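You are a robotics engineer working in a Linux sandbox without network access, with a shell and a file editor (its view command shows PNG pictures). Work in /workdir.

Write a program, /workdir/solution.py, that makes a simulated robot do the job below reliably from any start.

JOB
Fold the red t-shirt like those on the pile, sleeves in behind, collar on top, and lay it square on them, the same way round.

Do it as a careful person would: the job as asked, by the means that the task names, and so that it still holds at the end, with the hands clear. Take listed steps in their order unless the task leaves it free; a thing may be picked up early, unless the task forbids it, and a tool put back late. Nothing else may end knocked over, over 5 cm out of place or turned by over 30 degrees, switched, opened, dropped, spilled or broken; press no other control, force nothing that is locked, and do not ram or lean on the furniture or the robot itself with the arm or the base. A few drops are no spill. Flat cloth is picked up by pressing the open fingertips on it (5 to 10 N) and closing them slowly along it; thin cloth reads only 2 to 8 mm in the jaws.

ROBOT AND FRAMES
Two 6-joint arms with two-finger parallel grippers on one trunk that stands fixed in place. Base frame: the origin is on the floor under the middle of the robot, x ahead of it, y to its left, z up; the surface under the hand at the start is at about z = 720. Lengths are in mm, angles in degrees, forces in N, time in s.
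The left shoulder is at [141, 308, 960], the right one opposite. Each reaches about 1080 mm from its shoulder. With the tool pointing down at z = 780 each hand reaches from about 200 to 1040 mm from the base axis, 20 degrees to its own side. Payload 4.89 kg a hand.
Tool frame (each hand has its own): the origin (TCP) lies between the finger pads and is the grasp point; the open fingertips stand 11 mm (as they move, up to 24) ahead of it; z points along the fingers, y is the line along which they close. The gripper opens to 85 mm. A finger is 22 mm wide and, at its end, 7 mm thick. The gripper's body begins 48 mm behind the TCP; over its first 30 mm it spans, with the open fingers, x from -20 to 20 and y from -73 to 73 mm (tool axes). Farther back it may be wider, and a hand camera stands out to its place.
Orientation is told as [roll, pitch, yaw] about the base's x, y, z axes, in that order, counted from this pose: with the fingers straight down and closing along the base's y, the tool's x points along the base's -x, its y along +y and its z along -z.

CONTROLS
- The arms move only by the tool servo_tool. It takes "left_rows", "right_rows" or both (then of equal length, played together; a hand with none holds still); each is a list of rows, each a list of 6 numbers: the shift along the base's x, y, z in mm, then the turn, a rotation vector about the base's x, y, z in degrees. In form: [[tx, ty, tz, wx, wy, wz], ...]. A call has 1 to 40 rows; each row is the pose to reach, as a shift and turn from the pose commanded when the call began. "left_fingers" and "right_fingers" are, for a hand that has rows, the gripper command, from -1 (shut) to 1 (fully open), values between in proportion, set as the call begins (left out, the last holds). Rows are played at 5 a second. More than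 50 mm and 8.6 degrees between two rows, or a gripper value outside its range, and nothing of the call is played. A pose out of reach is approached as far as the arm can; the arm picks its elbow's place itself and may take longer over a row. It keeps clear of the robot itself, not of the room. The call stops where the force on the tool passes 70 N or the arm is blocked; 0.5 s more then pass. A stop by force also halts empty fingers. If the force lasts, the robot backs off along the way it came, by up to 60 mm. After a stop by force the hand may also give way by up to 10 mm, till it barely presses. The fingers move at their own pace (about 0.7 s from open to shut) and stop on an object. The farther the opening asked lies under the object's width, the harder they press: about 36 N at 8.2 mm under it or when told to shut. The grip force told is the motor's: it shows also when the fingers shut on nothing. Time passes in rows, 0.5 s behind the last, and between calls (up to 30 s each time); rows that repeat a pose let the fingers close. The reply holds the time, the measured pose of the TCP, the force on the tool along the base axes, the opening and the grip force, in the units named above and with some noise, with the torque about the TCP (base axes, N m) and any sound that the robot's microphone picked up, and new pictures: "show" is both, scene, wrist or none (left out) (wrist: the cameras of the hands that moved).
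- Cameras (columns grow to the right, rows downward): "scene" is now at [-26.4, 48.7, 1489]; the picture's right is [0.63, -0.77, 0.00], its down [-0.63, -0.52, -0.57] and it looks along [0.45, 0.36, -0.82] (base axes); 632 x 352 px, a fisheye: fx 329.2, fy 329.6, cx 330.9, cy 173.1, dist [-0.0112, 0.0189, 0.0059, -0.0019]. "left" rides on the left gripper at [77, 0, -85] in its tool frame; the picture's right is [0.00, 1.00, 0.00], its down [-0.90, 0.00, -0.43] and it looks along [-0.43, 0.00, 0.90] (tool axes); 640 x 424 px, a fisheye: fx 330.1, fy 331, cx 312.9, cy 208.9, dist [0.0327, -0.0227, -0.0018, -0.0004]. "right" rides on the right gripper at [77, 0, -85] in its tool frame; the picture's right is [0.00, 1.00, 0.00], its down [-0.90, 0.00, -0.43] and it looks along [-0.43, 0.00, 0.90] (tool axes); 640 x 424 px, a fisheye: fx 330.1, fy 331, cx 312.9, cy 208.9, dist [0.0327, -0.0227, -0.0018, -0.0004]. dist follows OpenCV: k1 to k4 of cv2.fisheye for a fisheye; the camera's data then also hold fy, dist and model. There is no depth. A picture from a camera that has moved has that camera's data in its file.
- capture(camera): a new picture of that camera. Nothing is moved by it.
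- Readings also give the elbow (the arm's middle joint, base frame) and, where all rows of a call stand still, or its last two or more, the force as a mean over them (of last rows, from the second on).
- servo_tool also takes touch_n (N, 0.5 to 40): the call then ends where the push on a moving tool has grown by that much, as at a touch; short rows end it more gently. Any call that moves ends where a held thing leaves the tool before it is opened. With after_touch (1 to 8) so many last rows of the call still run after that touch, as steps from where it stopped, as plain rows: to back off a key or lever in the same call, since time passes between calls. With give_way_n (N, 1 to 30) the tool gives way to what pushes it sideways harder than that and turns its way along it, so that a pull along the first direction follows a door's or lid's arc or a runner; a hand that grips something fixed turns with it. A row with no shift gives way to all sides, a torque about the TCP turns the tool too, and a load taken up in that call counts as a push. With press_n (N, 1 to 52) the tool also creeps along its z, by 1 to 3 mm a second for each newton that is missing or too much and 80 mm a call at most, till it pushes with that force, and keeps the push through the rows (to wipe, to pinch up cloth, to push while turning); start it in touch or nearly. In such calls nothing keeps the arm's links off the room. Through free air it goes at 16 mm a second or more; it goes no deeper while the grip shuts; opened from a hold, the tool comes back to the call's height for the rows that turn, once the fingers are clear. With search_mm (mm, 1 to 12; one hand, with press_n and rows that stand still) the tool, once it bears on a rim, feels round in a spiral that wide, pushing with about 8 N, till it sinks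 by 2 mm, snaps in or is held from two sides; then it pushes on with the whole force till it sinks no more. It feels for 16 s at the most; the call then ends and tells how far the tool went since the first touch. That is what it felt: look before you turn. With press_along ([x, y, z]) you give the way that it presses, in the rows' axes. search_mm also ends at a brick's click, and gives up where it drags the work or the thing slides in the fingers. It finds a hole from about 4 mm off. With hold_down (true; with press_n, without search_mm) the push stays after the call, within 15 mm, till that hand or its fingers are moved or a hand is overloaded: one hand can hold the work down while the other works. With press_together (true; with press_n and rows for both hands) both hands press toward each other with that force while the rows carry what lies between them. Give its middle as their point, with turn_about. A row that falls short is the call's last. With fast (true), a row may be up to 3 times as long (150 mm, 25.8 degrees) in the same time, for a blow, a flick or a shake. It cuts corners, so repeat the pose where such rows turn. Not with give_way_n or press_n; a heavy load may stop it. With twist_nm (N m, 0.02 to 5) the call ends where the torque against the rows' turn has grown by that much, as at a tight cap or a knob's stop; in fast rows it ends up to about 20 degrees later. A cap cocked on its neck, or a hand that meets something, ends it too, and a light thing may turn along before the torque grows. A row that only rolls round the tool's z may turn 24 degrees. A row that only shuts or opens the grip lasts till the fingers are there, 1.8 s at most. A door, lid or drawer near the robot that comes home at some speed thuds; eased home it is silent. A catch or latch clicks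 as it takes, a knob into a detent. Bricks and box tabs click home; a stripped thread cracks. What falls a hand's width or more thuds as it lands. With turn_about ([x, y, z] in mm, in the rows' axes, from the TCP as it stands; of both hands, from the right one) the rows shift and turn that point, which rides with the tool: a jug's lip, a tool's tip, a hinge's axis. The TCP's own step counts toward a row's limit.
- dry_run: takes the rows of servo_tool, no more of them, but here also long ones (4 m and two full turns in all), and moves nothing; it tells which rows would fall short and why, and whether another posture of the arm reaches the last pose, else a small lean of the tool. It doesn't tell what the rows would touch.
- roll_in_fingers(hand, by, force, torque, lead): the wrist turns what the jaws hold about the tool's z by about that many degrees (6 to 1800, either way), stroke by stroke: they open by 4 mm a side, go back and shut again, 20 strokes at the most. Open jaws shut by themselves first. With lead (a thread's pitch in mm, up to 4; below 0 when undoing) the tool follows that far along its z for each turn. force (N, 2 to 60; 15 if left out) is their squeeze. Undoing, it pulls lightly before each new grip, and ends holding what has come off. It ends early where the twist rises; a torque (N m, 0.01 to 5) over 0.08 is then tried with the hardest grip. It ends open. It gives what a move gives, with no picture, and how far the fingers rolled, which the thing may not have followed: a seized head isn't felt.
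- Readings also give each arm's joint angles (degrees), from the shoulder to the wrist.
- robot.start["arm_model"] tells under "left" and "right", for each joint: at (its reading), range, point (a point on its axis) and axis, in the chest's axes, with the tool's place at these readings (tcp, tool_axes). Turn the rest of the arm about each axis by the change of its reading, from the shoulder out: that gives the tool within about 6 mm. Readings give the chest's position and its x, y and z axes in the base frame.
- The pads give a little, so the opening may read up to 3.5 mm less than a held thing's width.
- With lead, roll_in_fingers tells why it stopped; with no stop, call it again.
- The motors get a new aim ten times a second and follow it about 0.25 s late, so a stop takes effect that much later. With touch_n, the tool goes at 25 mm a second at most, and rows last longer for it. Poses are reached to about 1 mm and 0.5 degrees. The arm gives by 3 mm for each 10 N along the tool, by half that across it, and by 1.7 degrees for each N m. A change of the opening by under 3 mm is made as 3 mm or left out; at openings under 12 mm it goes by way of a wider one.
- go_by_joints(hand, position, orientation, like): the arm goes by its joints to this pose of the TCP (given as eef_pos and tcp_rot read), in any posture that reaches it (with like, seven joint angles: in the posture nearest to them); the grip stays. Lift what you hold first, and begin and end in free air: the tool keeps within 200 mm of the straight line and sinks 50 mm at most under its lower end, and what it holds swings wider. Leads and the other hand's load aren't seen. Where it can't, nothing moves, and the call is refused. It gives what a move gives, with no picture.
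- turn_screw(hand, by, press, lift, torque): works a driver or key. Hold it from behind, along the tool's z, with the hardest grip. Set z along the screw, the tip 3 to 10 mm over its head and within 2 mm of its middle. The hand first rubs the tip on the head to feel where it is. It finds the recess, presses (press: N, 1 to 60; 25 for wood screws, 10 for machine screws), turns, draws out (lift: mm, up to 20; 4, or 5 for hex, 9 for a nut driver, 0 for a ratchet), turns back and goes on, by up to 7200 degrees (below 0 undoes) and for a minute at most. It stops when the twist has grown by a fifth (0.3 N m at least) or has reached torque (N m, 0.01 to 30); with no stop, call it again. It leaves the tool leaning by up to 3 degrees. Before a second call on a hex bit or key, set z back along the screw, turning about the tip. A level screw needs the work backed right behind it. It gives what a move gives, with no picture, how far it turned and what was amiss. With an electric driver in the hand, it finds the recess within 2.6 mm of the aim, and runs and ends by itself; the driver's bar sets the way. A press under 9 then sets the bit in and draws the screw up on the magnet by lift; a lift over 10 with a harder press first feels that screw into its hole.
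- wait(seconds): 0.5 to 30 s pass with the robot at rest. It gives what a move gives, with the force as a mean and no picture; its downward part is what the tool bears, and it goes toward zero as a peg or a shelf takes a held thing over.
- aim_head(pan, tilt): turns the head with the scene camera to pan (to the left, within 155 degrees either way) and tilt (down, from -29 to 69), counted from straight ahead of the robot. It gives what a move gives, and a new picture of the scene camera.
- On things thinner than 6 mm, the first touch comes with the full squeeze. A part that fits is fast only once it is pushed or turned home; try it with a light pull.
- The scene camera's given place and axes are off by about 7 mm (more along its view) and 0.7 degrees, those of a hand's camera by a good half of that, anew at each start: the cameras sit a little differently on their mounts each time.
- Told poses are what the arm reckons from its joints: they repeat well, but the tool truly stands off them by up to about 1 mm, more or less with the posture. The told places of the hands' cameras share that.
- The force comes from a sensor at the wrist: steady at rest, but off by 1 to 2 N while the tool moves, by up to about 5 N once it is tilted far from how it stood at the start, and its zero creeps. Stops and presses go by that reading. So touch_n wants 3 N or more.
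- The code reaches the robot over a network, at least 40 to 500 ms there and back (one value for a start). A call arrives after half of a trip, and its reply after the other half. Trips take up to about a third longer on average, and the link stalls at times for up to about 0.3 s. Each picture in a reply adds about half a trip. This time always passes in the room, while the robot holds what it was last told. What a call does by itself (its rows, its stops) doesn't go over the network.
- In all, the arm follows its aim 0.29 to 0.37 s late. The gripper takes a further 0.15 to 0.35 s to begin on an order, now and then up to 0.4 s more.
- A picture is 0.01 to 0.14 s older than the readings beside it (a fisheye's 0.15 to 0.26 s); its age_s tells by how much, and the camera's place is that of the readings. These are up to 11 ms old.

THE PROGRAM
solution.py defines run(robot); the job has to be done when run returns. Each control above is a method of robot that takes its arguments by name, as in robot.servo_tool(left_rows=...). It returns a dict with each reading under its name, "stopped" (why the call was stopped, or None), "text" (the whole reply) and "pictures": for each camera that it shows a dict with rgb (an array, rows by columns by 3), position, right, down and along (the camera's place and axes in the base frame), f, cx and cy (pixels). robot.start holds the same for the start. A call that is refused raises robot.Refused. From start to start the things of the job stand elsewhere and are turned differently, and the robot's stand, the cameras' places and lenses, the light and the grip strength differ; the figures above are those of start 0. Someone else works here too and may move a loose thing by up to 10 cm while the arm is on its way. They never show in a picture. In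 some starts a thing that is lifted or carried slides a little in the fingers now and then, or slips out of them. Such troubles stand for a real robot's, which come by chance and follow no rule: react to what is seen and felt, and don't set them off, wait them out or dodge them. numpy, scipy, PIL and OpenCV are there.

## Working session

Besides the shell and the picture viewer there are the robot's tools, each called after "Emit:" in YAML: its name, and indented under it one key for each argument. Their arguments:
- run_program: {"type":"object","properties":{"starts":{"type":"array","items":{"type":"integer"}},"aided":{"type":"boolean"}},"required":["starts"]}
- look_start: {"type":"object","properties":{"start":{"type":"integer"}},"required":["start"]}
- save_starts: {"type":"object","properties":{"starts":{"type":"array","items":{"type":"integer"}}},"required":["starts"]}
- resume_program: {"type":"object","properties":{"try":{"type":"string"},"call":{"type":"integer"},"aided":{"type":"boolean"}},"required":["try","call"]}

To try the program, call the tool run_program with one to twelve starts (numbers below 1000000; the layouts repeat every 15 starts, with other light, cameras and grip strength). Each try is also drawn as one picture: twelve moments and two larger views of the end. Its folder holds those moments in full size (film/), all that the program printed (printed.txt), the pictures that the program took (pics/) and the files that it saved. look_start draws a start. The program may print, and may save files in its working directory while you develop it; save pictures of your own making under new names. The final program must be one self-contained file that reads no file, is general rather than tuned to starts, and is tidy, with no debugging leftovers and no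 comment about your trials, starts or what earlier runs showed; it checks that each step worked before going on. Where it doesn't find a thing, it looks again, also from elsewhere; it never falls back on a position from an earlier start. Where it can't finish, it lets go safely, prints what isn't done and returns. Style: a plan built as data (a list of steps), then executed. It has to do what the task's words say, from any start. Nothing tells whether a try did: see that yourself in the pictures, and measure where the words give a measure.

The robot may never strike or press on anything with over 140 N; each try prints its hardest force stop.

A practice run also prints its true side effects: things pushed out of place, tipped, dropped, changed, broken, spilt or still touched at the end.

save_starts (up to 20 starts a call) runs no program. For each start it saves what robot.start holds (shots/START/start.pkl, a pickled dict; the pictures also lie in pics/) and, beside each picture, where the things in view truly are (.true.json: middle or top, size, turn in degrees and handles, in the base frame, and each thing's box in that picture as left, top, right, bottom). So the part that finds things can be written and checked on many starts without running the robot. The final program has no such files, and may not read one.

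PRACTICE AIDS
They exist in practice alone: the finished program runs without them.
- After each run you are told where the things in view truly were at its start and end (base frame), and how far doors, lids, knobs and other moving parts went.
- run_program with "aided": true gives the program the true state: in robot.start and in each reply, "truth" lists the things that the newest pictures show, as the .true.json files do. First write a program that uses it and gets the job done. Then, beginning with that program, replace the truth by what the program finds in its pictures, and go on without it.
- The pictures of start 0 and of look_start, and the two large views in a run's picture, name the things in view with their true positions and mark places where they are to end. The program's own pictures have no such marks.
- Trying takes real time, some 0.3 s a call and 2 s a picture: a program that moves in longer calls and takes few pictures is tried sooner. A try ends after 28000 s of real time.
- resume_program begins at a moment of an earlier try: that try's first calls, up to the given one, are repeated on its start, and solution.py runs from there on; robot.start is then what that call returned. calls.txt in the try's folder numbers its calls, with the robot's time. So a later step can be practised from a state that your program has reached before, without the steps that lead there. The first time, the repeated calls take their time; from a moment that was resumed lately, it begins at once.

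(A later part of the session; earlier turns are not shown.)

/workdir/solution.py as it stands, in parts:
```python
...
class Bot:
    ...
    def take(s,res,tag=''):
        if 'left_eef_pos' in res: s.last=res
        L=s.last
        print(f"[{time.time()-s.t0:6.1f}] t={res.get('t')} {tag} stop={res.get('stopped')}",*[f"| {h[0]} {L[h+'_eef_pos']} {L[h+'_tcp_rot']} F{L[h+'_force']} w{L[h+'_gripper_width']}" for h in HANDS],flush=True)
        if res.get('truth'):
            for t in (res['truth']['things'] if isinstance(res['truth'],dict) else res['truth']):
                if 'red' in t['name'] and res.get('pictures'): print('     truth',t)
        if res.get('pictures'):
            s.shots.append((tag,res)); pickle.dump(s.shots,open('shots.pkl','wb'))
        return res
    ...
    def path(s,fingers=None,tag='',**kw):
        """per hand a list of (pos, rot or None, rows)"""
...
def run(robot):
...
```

Emit:
run_program:
  starts: [3,1,4,13]
  aided: true

```text
start 3: the program ran to its end; ended at 68 s after 20 calls; force stops 0; side effects: none; picture: runs/004_start3/film.png
truly, at the start (base frame, mm): red t-shirt middle [680.0, 63.0, 746.0], its own corners (two of the hem, then the upper outer ends) [[696.0, 53.0, 721.0], [674.0, 116.0, 721.0], [659.0, 155.0, 725.0], [731.0, -22.0, 721.0]], the middle of its top edge [701.0, 176.0, 721.0], 24% lying open; folded teal t-shirt middle [609.0, -300.0, 751.0], turned -92.0 degrees; folded yellow t-shirt middle [607.0, -299.0, 730.0], turned -94.0 degrees
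truly, at the end (base frame, mm): red t-shirt middle [466.0, 120.0, 729.0], its own corners (two of the hem, then the upper outer ends) [[496.0, -67.0, 722.0], [459.0, -67.0, 721.0], [460.0, 275.0, 721.0], [651.0, 162.0, 723.0]], the middle of its top edge [475.0, 295.0, 725.0], 60% lying open
22.0], [530.0, 172.0, 721.0], [548.0, 99.0, 724.0]], 'lies_open': 0.24, 'neck': [599.0, 216.0, 722.0]}
[ 431.3] t=50.6 p3 touch stop=stopped in row 1 (left hand): the force on the tool changed by as much as was asked; the commanded pose now lies on the row's line, as far along as the tool got | l [602.6, 230.7, 745.2] [-0.1, 0.0, -83.9] F[-1.0, -0.1, 3.8] w44.9 | r [559.7, -79.7, 916.8] [0.2, -0.3, 7.2] F[0.4, 0.7, 0.0] w4.4
[ 457.2] t=53.2 p3 shut stop=None | l [602.8, 230.8, 747.1] [0.0, -0.4, -83.8] F[0.0, -1.3, 5.2] w4.4 | r [559.7, -79.7, 916.8] [0.2, -0.3, 7.2] F[-0.1, 0.7, 0.0] w4.4
     truth {'name': 'red t-shirt', 'centre': [588.0, 65.0, 767.0], 'corners': [[540.0, -111.0, 819.0], [576.0, -110.0, 781.0], [634.0, 229.0, 728.0], [551.0, 217.0, 728.0]], 'top_z': 918.0, 'own_corners': [[538.0, -81.0, 744.0], [540.0, -111.0, 819.0], [525.0, 177.0, 721.0], [548.0, 99.0, 724.0]], 'lies_open': 0.24, 'neck': [600.0, 210.0, 721.0]}
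[ 493.4] t=57.5 stretch stop=None | l [649.1, 283.6, 1147.6] [0.1, 0.5, -90.1] F[0.1, 0.5, 0.1] w4.4 | r [649.7, -84.2, 1149.7] [-0.2, -0.3, 90.0] F[0.2, 0.0, -0.4] w4.0
     truth {'name': 'red t-shirt', 'centre': [652.0, 120.0, 1040.0], 'corners': [[621.0, -67.0, 1027.0], [649.0, -91.0, 1135.0], [670.0, 302.0, 1075.0], [621.0, 288.0, 1088.0]], 'top_z': 1150.0, 'own_corners': [[611.0, -51.0, 980.0], [631.0, -68.0, 1026.0], [618.0, 274.0, 1029.0], [627.0, 161.0, 858.0]], 'lies_open': 0.19, 'neck': [677.0, 288.0, 1040.0]}
[ 527.4] t=61.6 lay stop=None | l [380.4, 283.6, 765.7] [0.2, 0.5, -90.1] F[0.6, 0.2, 0.1] w4.4 | r [380.5, -83.0, 766.4] [0.0, -0.2, 90.0] F[0.9, -0.2, 0.4] w4.0
     truth {'name': 'red t-shirt', 'centre': [466.0, 119.0, 731.0], 'corners': [[372.0, -87.0, 732.0], [536.0, -75.0, 724.0], [637.0, 200.0, 727.0], [371.0, 301.0, 734.0]], 'top_z': 770.0, 'own_corners': [[497.0, -67.0, 722.0], [458.0, -67.0, 721.0], [458.0, 275.0, 721.0], [651.0, 162.0, 723.0]], 'lies_open': 0.58, 'neck': [471.0, 293.0, 724.0]}
[ 553.2] t=67.8 end stop=None | l [559.8, 199.4, 1198.4] [-0.3, -0.3, 0.1] F[0.2, -0.1, 0.0] w85.1 | r [559.9, -100.2, 1198.8] [-0.2, 0.2, -0.1] F[0.1, -0.4, 0.2] w85.1
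     truth {'name': 'red t-shirt', 'centre': [466.0, 120.0, 729.0], 'corners': [[359.0, -90.0, 732.0], [532.0, -79.0, 733.0], [637.0, 200.0, 727.0], [362.0, 310.0, 729.0]], 'top_z': 756.0, 'own_corners': [[496.0, -67.0, 722.0], [459.0, -67.0, 721.0], [460.0, 275.0, 721.0], [651.0, 162.0, 723.0]], 'lies_open': 0.6, 'neck': [475.0, 295.0, 725.0]}

start 1: the program ran to its end; ended at 67 s after 20 calls; force stops 0; side effects: none; picture: runs/004_start1/film.png
truly, at the start (base frame, mm): red t-shirt middle [614.0, 126.0, 746.0], its own corners (two of the hem, then the upper outer ends) [[633.0, 125.0, 721.0], [583.0, 169.0, 721.0], [551.0, 197.0, 725.0], [699.0, 76.0, 721.0]], the middle of its top edge [578.0, 235.0, 721.0], 24% lying open; folded teal t-shirt middle [580.0, -341.0, 751.0], turned -96.0 degrees; folded yellow t-shirt middle [579.0, -342.0, 730.0], turned -98.0 degrees
truly, at the end (base frame, mm): red t-shirt middle [482.0, 96.0, 731.0], its own corners (two of the hem, then the upper outer ends) [[434.0, -13.0, 723.0], [427.0, -58.0, 721.0], [393.0, 274.0, 721.0], [613.0, 55.0, 721.0]], the middle of its top edge [562.0, 266.0, 722.0], 59% lying open
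7.0, 808.0], [512.0, 204.0, 726.0], [569.0, 160.0, 721.0]], 'lies_open': 0.27, 'neck': [645.0, 181.0, 728.0]}
[ 445.0] t=49.4 p3 touch stop=stopped in row 1 (left hand): the force on the tool changed by as much as was asked; the commanded pose now lies on the row's line, as far along as the tool got | l [570.4, 199.4, 744.3] [0.0, 0.1, -88.7] F[-0.6, -0.2, 2.4] w44.9 | r [560.0, -79.9, 881.3] [0.1, 0.1, 5.4] F[-0.1, 0.4, -0.3] w5.9
[ 473.2] t=52.4 p3 shut stop=None | l [570.5, 199.0, 746.3] [0.2, -0.1, -88.7] F[0.2, 0.5, 7.4] w4.0 | r [559.9, -79.8, 881.4] [0.1, 0.1, 5.4] F[-0.1, 0.4, 0.1] w5.9
     truth {'name': 'red t-shirt', 'centre': [601.0, 61.0, 766.0], 'corners': [[537.0, -87.0, 867.0], [601.0, -100.0, 826.0], [673.0, 205.0, 735.0], [527.0, 204.0, 727.0]], 'top_z': 878.0, 'own_corners': [[575.0, -41.0, 794.0], [554.0, -78.0, 809.0], [536.0, 209.0, 725.0], [568.0, 159.0, 721.0]], 'lies_open': 0.25, 'neck': [641.0, 183.0, 725.0]}
[ 513.3] t=56.8 stretch stop=None | l [649.6, 266.1, 1147.2] [-0.5, 0.1, -90.1] F[-0.2, -0.6, -0.5] w4.0 | r [649.4, -66.2, 1150.0] [-0.1, -0.1, 89.8] F[-0.3, 0.1, -0.2] w4.8
     truth {'name': 'red t-shirt', 'centre': [652.0, 94.0, 1019.0], 'corners': [[642.0, -87.0, 1114.0], [685.0, -58.0, 1095.0], [650.0, 290.0, 1130.0], [644.0, 288.0, 1095.0]], 'top_z': 1146.0, 'own_corners': [[619.0, -16.0, 1055.0], [632.0, -62.0, 1061.0], [636.0, 276.0, 1088.0], [641.0, 58.0, 783.0]], 'lies_open': 0.19, 'neck': [658.0, 256.0, 944.0]}
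[ 556.6] t=61.0 lay stop=None | l [380.3, 266.1, 765.5] [-0.5, 0.1, -90.1] F[0.2, 0.2, 0.1] w4.0 | r [380.1, -65.6, 765.0] [0.2, 0.0, 90.2] F[0.9, 0.6, 0.7] w4.8
     truth {'name': 'red t-shirt', 'centre': [481.0, 96.0, 732.0], 'corners': [[375.0, -88.0, 741.0], [666.0, 31.0, 727.0], [617.0, 254.0, 722.0], [380.0, 289.0, 748.0]], 'top_z': 767.0, 'own_corners': [[434.0, -14.0, 721.0], [426.0, -58.0, 721.0], [393.0, 273.0, 721.0], [613.0, 55.0, 721.0]], 'lies_open': 0.58, 'neck': [561.0, 265.0, 722.0]}
[ 581.2] t=67.2 end stop=None | l [560.1, 200.0, 1199.1] [0.3, 0.0, -0.1] F[-0.5, 0.3, -0.1] w85.1 | r [560.3, -99.6, 1199.9] [-0.1, 0.2, -0.1] F[0.4, 0.2, -0.3] w85.1
     truth {'name': 'red t-shirt', 'centre': [482.0, 96.0, 731.0], 'corners': [[371.0, -90.0, 722.0], [666.0, 31.0, 727.0], [617.0, 254.0, 722.0], [373.0, 288.0, 742.0]], 'top_z': 767.0, 'own_corners': [[434.0, -13.0, 723.0], [427.0, -58.0, 721.0], [393.0, 274.0, 721.0], [613.0, 55.0, 721.0]], 'lies_open': 0.59, 'neck': [562.0, 266.0, 722.0]}

start 4: the program crashed; ended at 44 s after 18 calls; force stops 0; side effects: beach tee is still touched; picture: runs/004_start4/film.png
truly, at the start (base frame, mm): red t-shirt middle [610.0, 98.0, 746.0], its own corners (two of the hem, then the upper outer ends) [[629.0, 94.0, 721.0], [587.0, 146.0, 721.0], [560.0, 179.0, 725.0], [686.0, 34.0, 721.0]], the middle of its top edge [594.0, 212.0, 721.0], 24% lying open; folded teal t-shirt middle [598.0, -295.0, 751.0], turned -78.0 degrees; folded yellow t-shirt middle [597.0, -286.0, 730.0], turned -80.0 degrees
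truly, at the end (base frame, mm): red t-shirt middle [586.0, 145.0, 933.0], its own corners (two of the hem, then the upper outer ends) [[542.0, 183.0, 1159.0], [617.0, 182.0, 917.0], [588.0, 196.0, 824.0], [556.0, 164.0, 917.0]], the middle of its top edge [603.0, 94.0, 775.0], 10% lying open
542.0, 182.0, 1160.0], [616.0, 203.0, 856.0], [573.0, 216.0, 721.0], [558.0, 185.0, 845.0]], 'lies_open': 0.11, 'neck': [593.0, 123.0, 753.0]}
[ 361.1] t=39.7 p3 touch stop=stopped in row 1 (left hand): the force on the tool changed by as much as was asked; the commanded pose now lies on the row's line, as far along as the tool got | l [587.4, 229.1, 746.7] [0.0, -0.7, -57.9] F[-0.9, -0.2, 6.8] w45.2 | r [559.9, 185.7, 1178.6] [0.3, 0.0, 8.3] F[1.3, -0.6, -7.7] w3.6
[ 380.2] t=42.1 p3 shut stop=None | l [587.5, 229.4, 748.1] [0.1, -0.4, -57.8] F[-0.5, 0.7, 8.2] w4.0 | r [559.8, 185.7, 1178.4] [0.3, 0.0, 8.3] F[0.9, -0.9, -7.5] w3.6
     truth {'name': 'red t-shirt', 'centre': [589.0, 166.0, 891.0], 'corners': [[618.0, 81.0, 734.0], [651.0, 183.0, 729.0], [578.0, 246.0, 731.0], [498.0, 162.0, 836.0]], 'top_z': 1169.0, 'own_corners': [[542.0, 183.0, 1156.0], [615.0, 203.0, 829.0], [588.0, 224.0, 720.0], [555.0, 192.0, 842.0]], 'lies_open': 0.1, 'neck': [592.0, 120.0, 749.0]}
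[ 400.3] t=43.5 stretch stop=None | l [587.0, 201.3, 851.9] [-0.1, 0.3, -57.8] F[0.4, 0.3, -0.7] w4.0 | r [559.4, 185.5, 1181.4] [0.3, -0.3, 8.3] F[-0.1, -1.1, 0.8] w3.6
     truth {'name': 'red t-shirt', 'centre': [585.0, 145.0, 933.0], 'corners': [[638.0, 73.0, 753.0], [647.0, 157.0, 832.0], [578.0, 218.0, 836.0], [511.0, 129.0, 849.0]], 'top_z': 1171.0, 'own_corners': [[542.0, 183.0, 1159.0], [617.0, 182.0, 916.0], [588.0, 196.0, 823.0], [556.0, 164.0, 916.0]], 'lies_open': 0.1, 'neck': [602.0, 88.0, 775.0]}
Traceback (most recent call last):
  File "solution.py", line 137, in run
    b.path(left=[([740,100+D/2,1020],None,4),([380,100+D/2,765],None,12)],right=[([740,100-D/2,1020],None,4),([380,100-D/2,765],None,12)],show='both',tag='lay')
    ~~~~~~^^^^^^^^^^^^^^^^^^^^^^^^^^^^^^^^^^^^^^^^^^^^^^^^^^^^^^^^^^^^^^^^^^^^^^^^^^^^^^^^^^^^^^^^^^^^^^^^^^^^^^^^^^^^^^^^^^^^^^^^^^^^^^^^^^^^^^^^^^^^^^^^^^^^^^
  File "solution.py", line 85, in path
    return s.take(s.r.servo_tool(**a,**kw),tag)
                  ~~~~~~~~~~~~~~^^^^^^^^^^
Refused: row 1 steps farther than a row can; nothing moved

start 13: the program ran to its end; ended at 68 s after 21 calls; force stops 0; side effects: none; picture: runs/004_start13/film.png
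truly, at the start (base frame, mm): red t-shirt middle [600.0, 145.0, 746.0], its own corners (two of the hem, then the upper outer ends) [[619.0, 140.0, 721.0], [578.0, 193.0, 721.0], [551.0, 226.0, 725.0], [675.0, 80.0, 721.0]], the middle of its top edge [585.0, 259.0, 721.0], 24% lying open; folded teal t-shirt middle [605.0, -297.0, 751.0], turned -66.0 degrees; folded yellow t-shirt middle [602.0, -296.0, 730.0], turned -68.0 degrees
truly, at the end (base frame, mm): red t-shirt middle [407.0, 138.0, 733.0], its own corners (two of the hem, then the upper outer ends) [[506.0, 154.0, 722.0], [363.0, -87.0, 725.0], [380.0, -53.0, 727.0], [474.0, 326.0, 721.0]], the middle of its top edge [451.0, 189.0, 731.0], 32% lying open
.0], [579.0, -78.0, 879.0], [601.0, 193.0, 721.0]], 'lies_open': 0.24, 'neck': [590.0, 74.0, 721.0]}
[ 418.2] t=47.1 p3 touch stop=stopped in row 1 (left hand): the force on the tool changed by as much as was asked; the commanded pose now lies on the row's line, as far along as the tool got | l [615.0, 190.8, 751.4] [0.3, -0.2, -88.5] F[-1.2, 0.3, 3.5] w45.6 | r [560.1, -79.5, 912.1] [0.3, 0.0, 7.4] F[0.1, -0.2, -0.2] w3.6
[ 491.2] t=52.8 p3 shut stop=None | l [615.5, 191.3, 754.4] [0.7, -0.1, -88.5] F[-1.0, 0.2, 9.1] w6.7 | r [560.1, -79.5, 912.1] [0.3, 0.0, 7.4] F[0.5, -0.1, -0.3] w3.6
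     truth {'name': 'red t-shirt', 'centre': [595.0, 59.0, 771.0], 'corners': [[597.0, -85.0, 778.0], [658.0, 186.0, 723.0], [596.0, 211.0, 734.0], [471.0, 56.0, 722.0]], 'top_z': 906.0, 'own_corners': [[473.0, 57.0, 732.0], [546.0, -81.0, 889.0], [579.0, -78.0, 879.0], [604.0, 193.0, 720.0]], 'lies_open': 0.24, 'neck': [591.0, 75.0, 721.0]}
[ 540.3] t=57.2 stretch stop=None | l [649.0, 280.4, 1145.4] [-0.3, 0.0, -89.6] F[-1.3, -1.5, -0.8] w5.3 | r [649.8, -80.9, 1149.9] [0.1, -0.2, 89.5] F[0.2, 1.6, -0.2] w3.6
     truth {'name': 'red t-shirt', 'centre': [651.0, 138.0, 1095.0], 'corners': [[649.0, -94.0, 1135.0], [650.0, -94.0, 1126.0], [670.0, 302.0, 1095.0], [621.0, 318.0, 1040.0]], 'top_z': 1147.0, 'own_corners': [[607.0, 158.0, 974.0], [650.0, -94.0, 1126.0], [648.0, -57.0, 1116.0], [642.0, 307.0, 1011.0]], 'lies_open': 0.17, 'neck': [663.0, 190.0, 1051.0]}
[ 578.3] t=61.4 lay stop=None | l [379.6, 281.5, 766.3] [-0.1, 0.0, -89.6] F[-0.3, -1.2, 0.6] w5.3 | r [380.0, -81.3, 765.3] [-0.1, -0.2, 89.8] F[0.1, 1.3, 0.0] w3.1
     truth {'name': 'red t-shirt', 'centre': [406.0, 140.0, 737.0], 'corners': [[380.0, -94.0, 741.0], [463.0, 338.0, 729.0], [403.0, 333.0, 728.0], [379.0, -95.0, 750.0]], 'top_z': 771.0, 'own_corners': [[507.0, 156.0, 722.0], [380.0, -94.0, 741.0], [380.0, -55.0, 732.0], [465.0, 322.0, 723.0]], 'lies_open': 0.3, 'neck': [450.0, 194.0, 729.0]}
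[ 619.9] t=68.0 end stop=None | l [560.3, 199.9, 1199.0] [-0.2, 0.3, -0.1] F[-1.2, -0.1, -0.7] w85.2 | r [560.1, -99.6, 1200.1] [0.0, 0.2, 0.1] F[-0.8, 0.0, -0.2] w85.2
     truth {'name': 'red t-shirt', 'centre': [407.0, 138.0, 733.0], 'corners': [[446.0, -21.0, 732.0], [475.0, 342.0, 729.0], [401.0, 330.0, 725.0], [361.0, -94.0, 732.0]], 'top_z': 764.0, 'own_corners': [[506.0, 154.0, 722.0], [363.0, -87.0, 725.0], [380.0, -53.0, 727.0], [474.0, 326.0, 721.0]], 'lies_open': 0.32, 'neck': [451.0, 189.0, 731.0]}
```

```bash
cd /workdir; ls -l --time-style=full-iso runs/004_*/printed.txt runs/004_*/solution.py runs/004_*/film.png; grep -E '^\[|^hang' runs/004_start1/printed.txt | sed 's/stopped in row.*got/TOUCH/' | cut -c1-200
cat > dev/sheet.py <<'E'
import sys,pickle,cv2,numpy as np
def sheet(run,sel,out,cols=3,sc=.8):
    S=pickle.load(open(run+'/shots.pkl','rb')); ims=[]
    for tag,res in S:
        for c,p in res['pictures'].items():
            if any(tag==t and c[0] in cs for t,cs in sel):
                im=np.zeros((424,640,3),np.uint8); a=p['rgb']; im[:a.shape[0],:a.shape[1]]=a
                cv2.putText(im,f'{run[-7:]} {tag} {c}',(5,20),0,.7,(255,255,0),2); ims.append(im)
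    return ims
def save(ims,out,cols=3,sc=.8):
    while len(ims)%cols: ims.append(np.zeros_like(ims[0]))
    a=np.vstack([np.hstack(ims[i:i+cols]) for i in range(0,len(ims),cols)])
    cv2.imwrite(out,cv2.resize(a[...,::-1],None,fx=sc,fy=sc,interpolation=cv2.INTER_AREA))
E
python3 -c "
import sys; sys.path.insert(0,'dev')
from sheet import *
sel=[('hang1','sr'),('drag1','r'),('hang2','sl'),('drag2','l'),('stretch','s'),('end','lr')]
save(sheet('runs/004_start1',sel,0),'view/a.png')
save(sheet('runs/004_start3',sel,0),'view/b.png')
"
```

```text
-rw-r--r-- 1 agent agent 1622274 1970-01-01 00:00:00.000000000 +0000 runs/004_start1/film.png
-rw-r--r-- 1 agent agent    8705 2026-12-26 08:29:02.318522377 +0000 runs/004_start1/printed.txt
-rw-r--r-- 1 agent agent    8195 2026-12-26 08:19:19.047167259 +0000 runs/004_start1/solution.py
-rw-r--r-- 1 agent agent 1619494 1970-01-01 00:00:00.000000000 +0000 runs/004_start13/film.png
-rw-r--r-- 1 agent agent    9275 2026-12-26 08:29:46.474524239 +0000 runs/004_start13/printed.txt
-rw-r--r-- 1 agent agent    8195 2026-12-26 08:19:24.597543169 +0000 runs/004_start13/solution.py
-rw-r--r-- 1 agent agent 1612393 1970-01-01 00:00:00.000000000 +0000 runs/004_start3/film.png
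-rw-r--r-- 1 agent agent    8737 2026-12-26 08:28:37.794521342 +0000 runs/004_start3/printed.txt
-rw-r--r-- 1 agent agent    8195 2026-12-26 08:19:23.536221310 +0000 runs/004_start3/solution.py
-rw-r--r-- 1 agent agent 1669653 1970-01-01 00:00:00.000000000 +0000 runs/004_start4/film.png
-rw-r--r-- 1 agent agent    8359 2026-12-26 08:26:16.718515392 +0000 runs/004_start4/printed.txt
-rw-r--r-- 1 agent agent    8195 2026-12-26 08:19:28.337407124 +0000 runs/004_start4/solution.py
[  32.4] t=4.1 look stop=None | l [654.2, 126.8, 1000.1] [0.0, 0.0, -0.1] F[0.1, 0.2, -0.6] w85.1 | r [500.1, -299.7, 1049.9] [0.0, 0.0, -0.1] F[0.5, 0.5, 0.0] w85.1
[  36.1] t=7.4 to stop=None | l [544.7, 222.9, 830.5] [-0.1, 0.0, -57.7] F[-0.1, 0.4, -0.2] w85.1 | r [500.1, -299.8, 1049.8] [0.0, 0.0, -0.1] F[0.7, 0.2, 0.1] w85.1
[  47.5] t=9.3 p1 above stop=None | l [544.5, 223.7, 774.7] [-0.1, 0.0, -57.7] F[0.2, 0.1, 0.1] w45.1 | r [500.1, -299.9, 1049.9] [0.0, 0.0, -0.1] F[0.7, 0.4, -0.1] w85.1
[  61.9] t=11.6 p1 touch stop=TOUCH | l [545.2, 223.4, 744.4] [0.1, 0.0, -57.7] F[-0.3, 0.4, 2.0] w45.1 | r [500.0, -299.8, 1049.9] [0.0, 0.0, -0.1] F[0.7, 0.5, 0.0] w85.1
[  83.9] t=14.2 p1 shut stop=None | l [545.0, 223.6, 746.2] [0.2, -0.1, -57.5] F[1.1, 0.5, 4.9] w3.5 | r [500.0, -299.8, 1049.9] [0.0, 0.0, -0.1] F[0.4, 0.1, 0.1] w85.1
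[ 138.2] t=18.4 hang1 stop=None | l [559.4, 19.7, 1327.2] [0.0, 0.2, -0.1] F[-0.2, -0.1, -0.6] w3.5 | r [421.0, -330.0, 1050.4] [50.0, -0.1, -0.2] F[0.1, 1.8, 1.0] w85.1
hang 353.05463473896987
[ 176.0] t=22.1 drag1 stop=None | l [559.9, 300.1, 853.3] [-0.1, 0.1, -0.2] F[-0.3, 0.1, 0.0] w3.5 | r [519.4, -59.5, 999.4] [0.0, 0.2, 0.2] F[0.3, 0.0, 0.0] w85.1
[623.83991646 -26.82825   ] [-0.21228794 -0.97720716] 77.74353477136086
[ 201.4] t=25.0 p2 above stop=None | l [560.1, 299.8, 853.4] [-0.1, 0.2, -0.2] F[0.2, -0.3, 0.1] w3.5 | r [627.7, -7.9, 774.4] [0.0, 0.1, 77.6] F[0.4, 0.0, 0.6] w45.1
[ 220.3] t=27.3 p2 touch stop=TOUCH | l [560.0, 299.7, 853.4] [-0.1, 0.2, -0.2] F[-0.3, -0.1, -0.3] w3.5 | r [628.6, -7.5, 746.6] [0.0, 0.0, 77.7] F[-0.5, -0.4, 2.9] w45.1
[ 289.5] t=33.1 p2 shut stop=None | l [559.9, 299.7, 853.4] [-0.1, 0.2, -0.2] F[-0.2, -0.1, 0.0] w3.5 | r [628.6, -7.3, 748.4] [-0.1, -0.3, 77.8] F[0.2, 0.8, 6.4] w6.8
[ 313.8] t=35.1 grip stop=None | l [559.6, 299.7, 853.7] [-0.1, 0.1, -0.3] F[-0.2, -0.1, 0.0] w84.7 | r [628.7, -7.3, 748.3] [-0.1, -0.3, 77.8] F[-0.1, 0.7, 6.2] w6.4
[ 361.7] t=39.5 hang2 stop=None | l [420.1, 379.7, 1099.8] [-50.0, -0.1, -0.1] F[-1.2, 0.1, 0.1] w84.7 | r [563.2, 54.3, 1295.5] [0.4, 0.0, 5.3] F[-0.3, -0.3, -0.3] w5.9
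hang 381.52093130793537
[ 401.3] t=44.0 drag2 stop=None | l [520.4, 260.2, 999.6] [0.1, 0.1, 0.3] F[-0.2, 0.5, 0.1] w84.7 | r [560.0, -79.9, 881.4] [0.3, 0.1, 5.4] F[0.1, 0.1, -0.1] w5.9
[569.76770904 219.06891075] [-0.02141527  0.99977067] -88.77290134932724
[ 426.0] t=47.0 p3 above stop=None | l [569.7, 198.9, 775.7] [0.0, 0.1, -88.8] F[0.0, 0.2, 0.0] w44.9 | r [560.0, -79.8, 881.3] [0.1, 0.1, 5.4] F[0.0, 0.4, -0.3] w5.9
[ 445.0] t=49.4 p3 touch stop=TOUCH | l [570.4, 199.4, 744.3] [0.0, 0.1, -88.7] F[-0.6, -0.2, 2.4] w44.9 | r [560.0, -79.9, 881.3] [0.1, 0.1, 5.4] F[-0.1, 0.4, -0.3] w5.9
[ 473.2] t=52.4 p3 shut stop=None | l [570.5, 199.0, 746.3] [0.2, -0.1, -88.7] F[0.2, 0.5, 7.4] w4.0 | r [559.9, -79.8, 881.4] [0.1, 0.1, 5.4] F[-0.1, 0.4, 0.1] w5.9
[ 513.3] t=56.8 stretch stop=None | l [649.6, 266.1, 1147.2] [-0.5, 0.1, -90.1] F[-0.2, -0.6, -0.5] w4.0 | r [649.4, -66.2, 1150.0] [-0.1, -0.1, 89.8] F[-0.3, 0.1, -0.2] w4.8
[ 556.6] t=61.0 lay stop=None | l [380.3, 266.1, 765.5] [-0.5, 0.1, -90.1] F[0.2, 0.2, 0.1] w4.0 | r [380.1, -65.6, 765.0] [0.2, 0.0, 90.2] F[0.9, 0.6, 0.7] w4.8
[ 581.2] t=67.2 end stop=None | l [560.1, 200.0, 1199.1] [0.3, 0.0, -0.1] F[-0.5, 0.3, -0.1] w85.1 | r [560.3, -99.6, 1199.9] [-0.1, 0.2, -0.1] F[0.4, 0.2, -0.3] w85.1
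```

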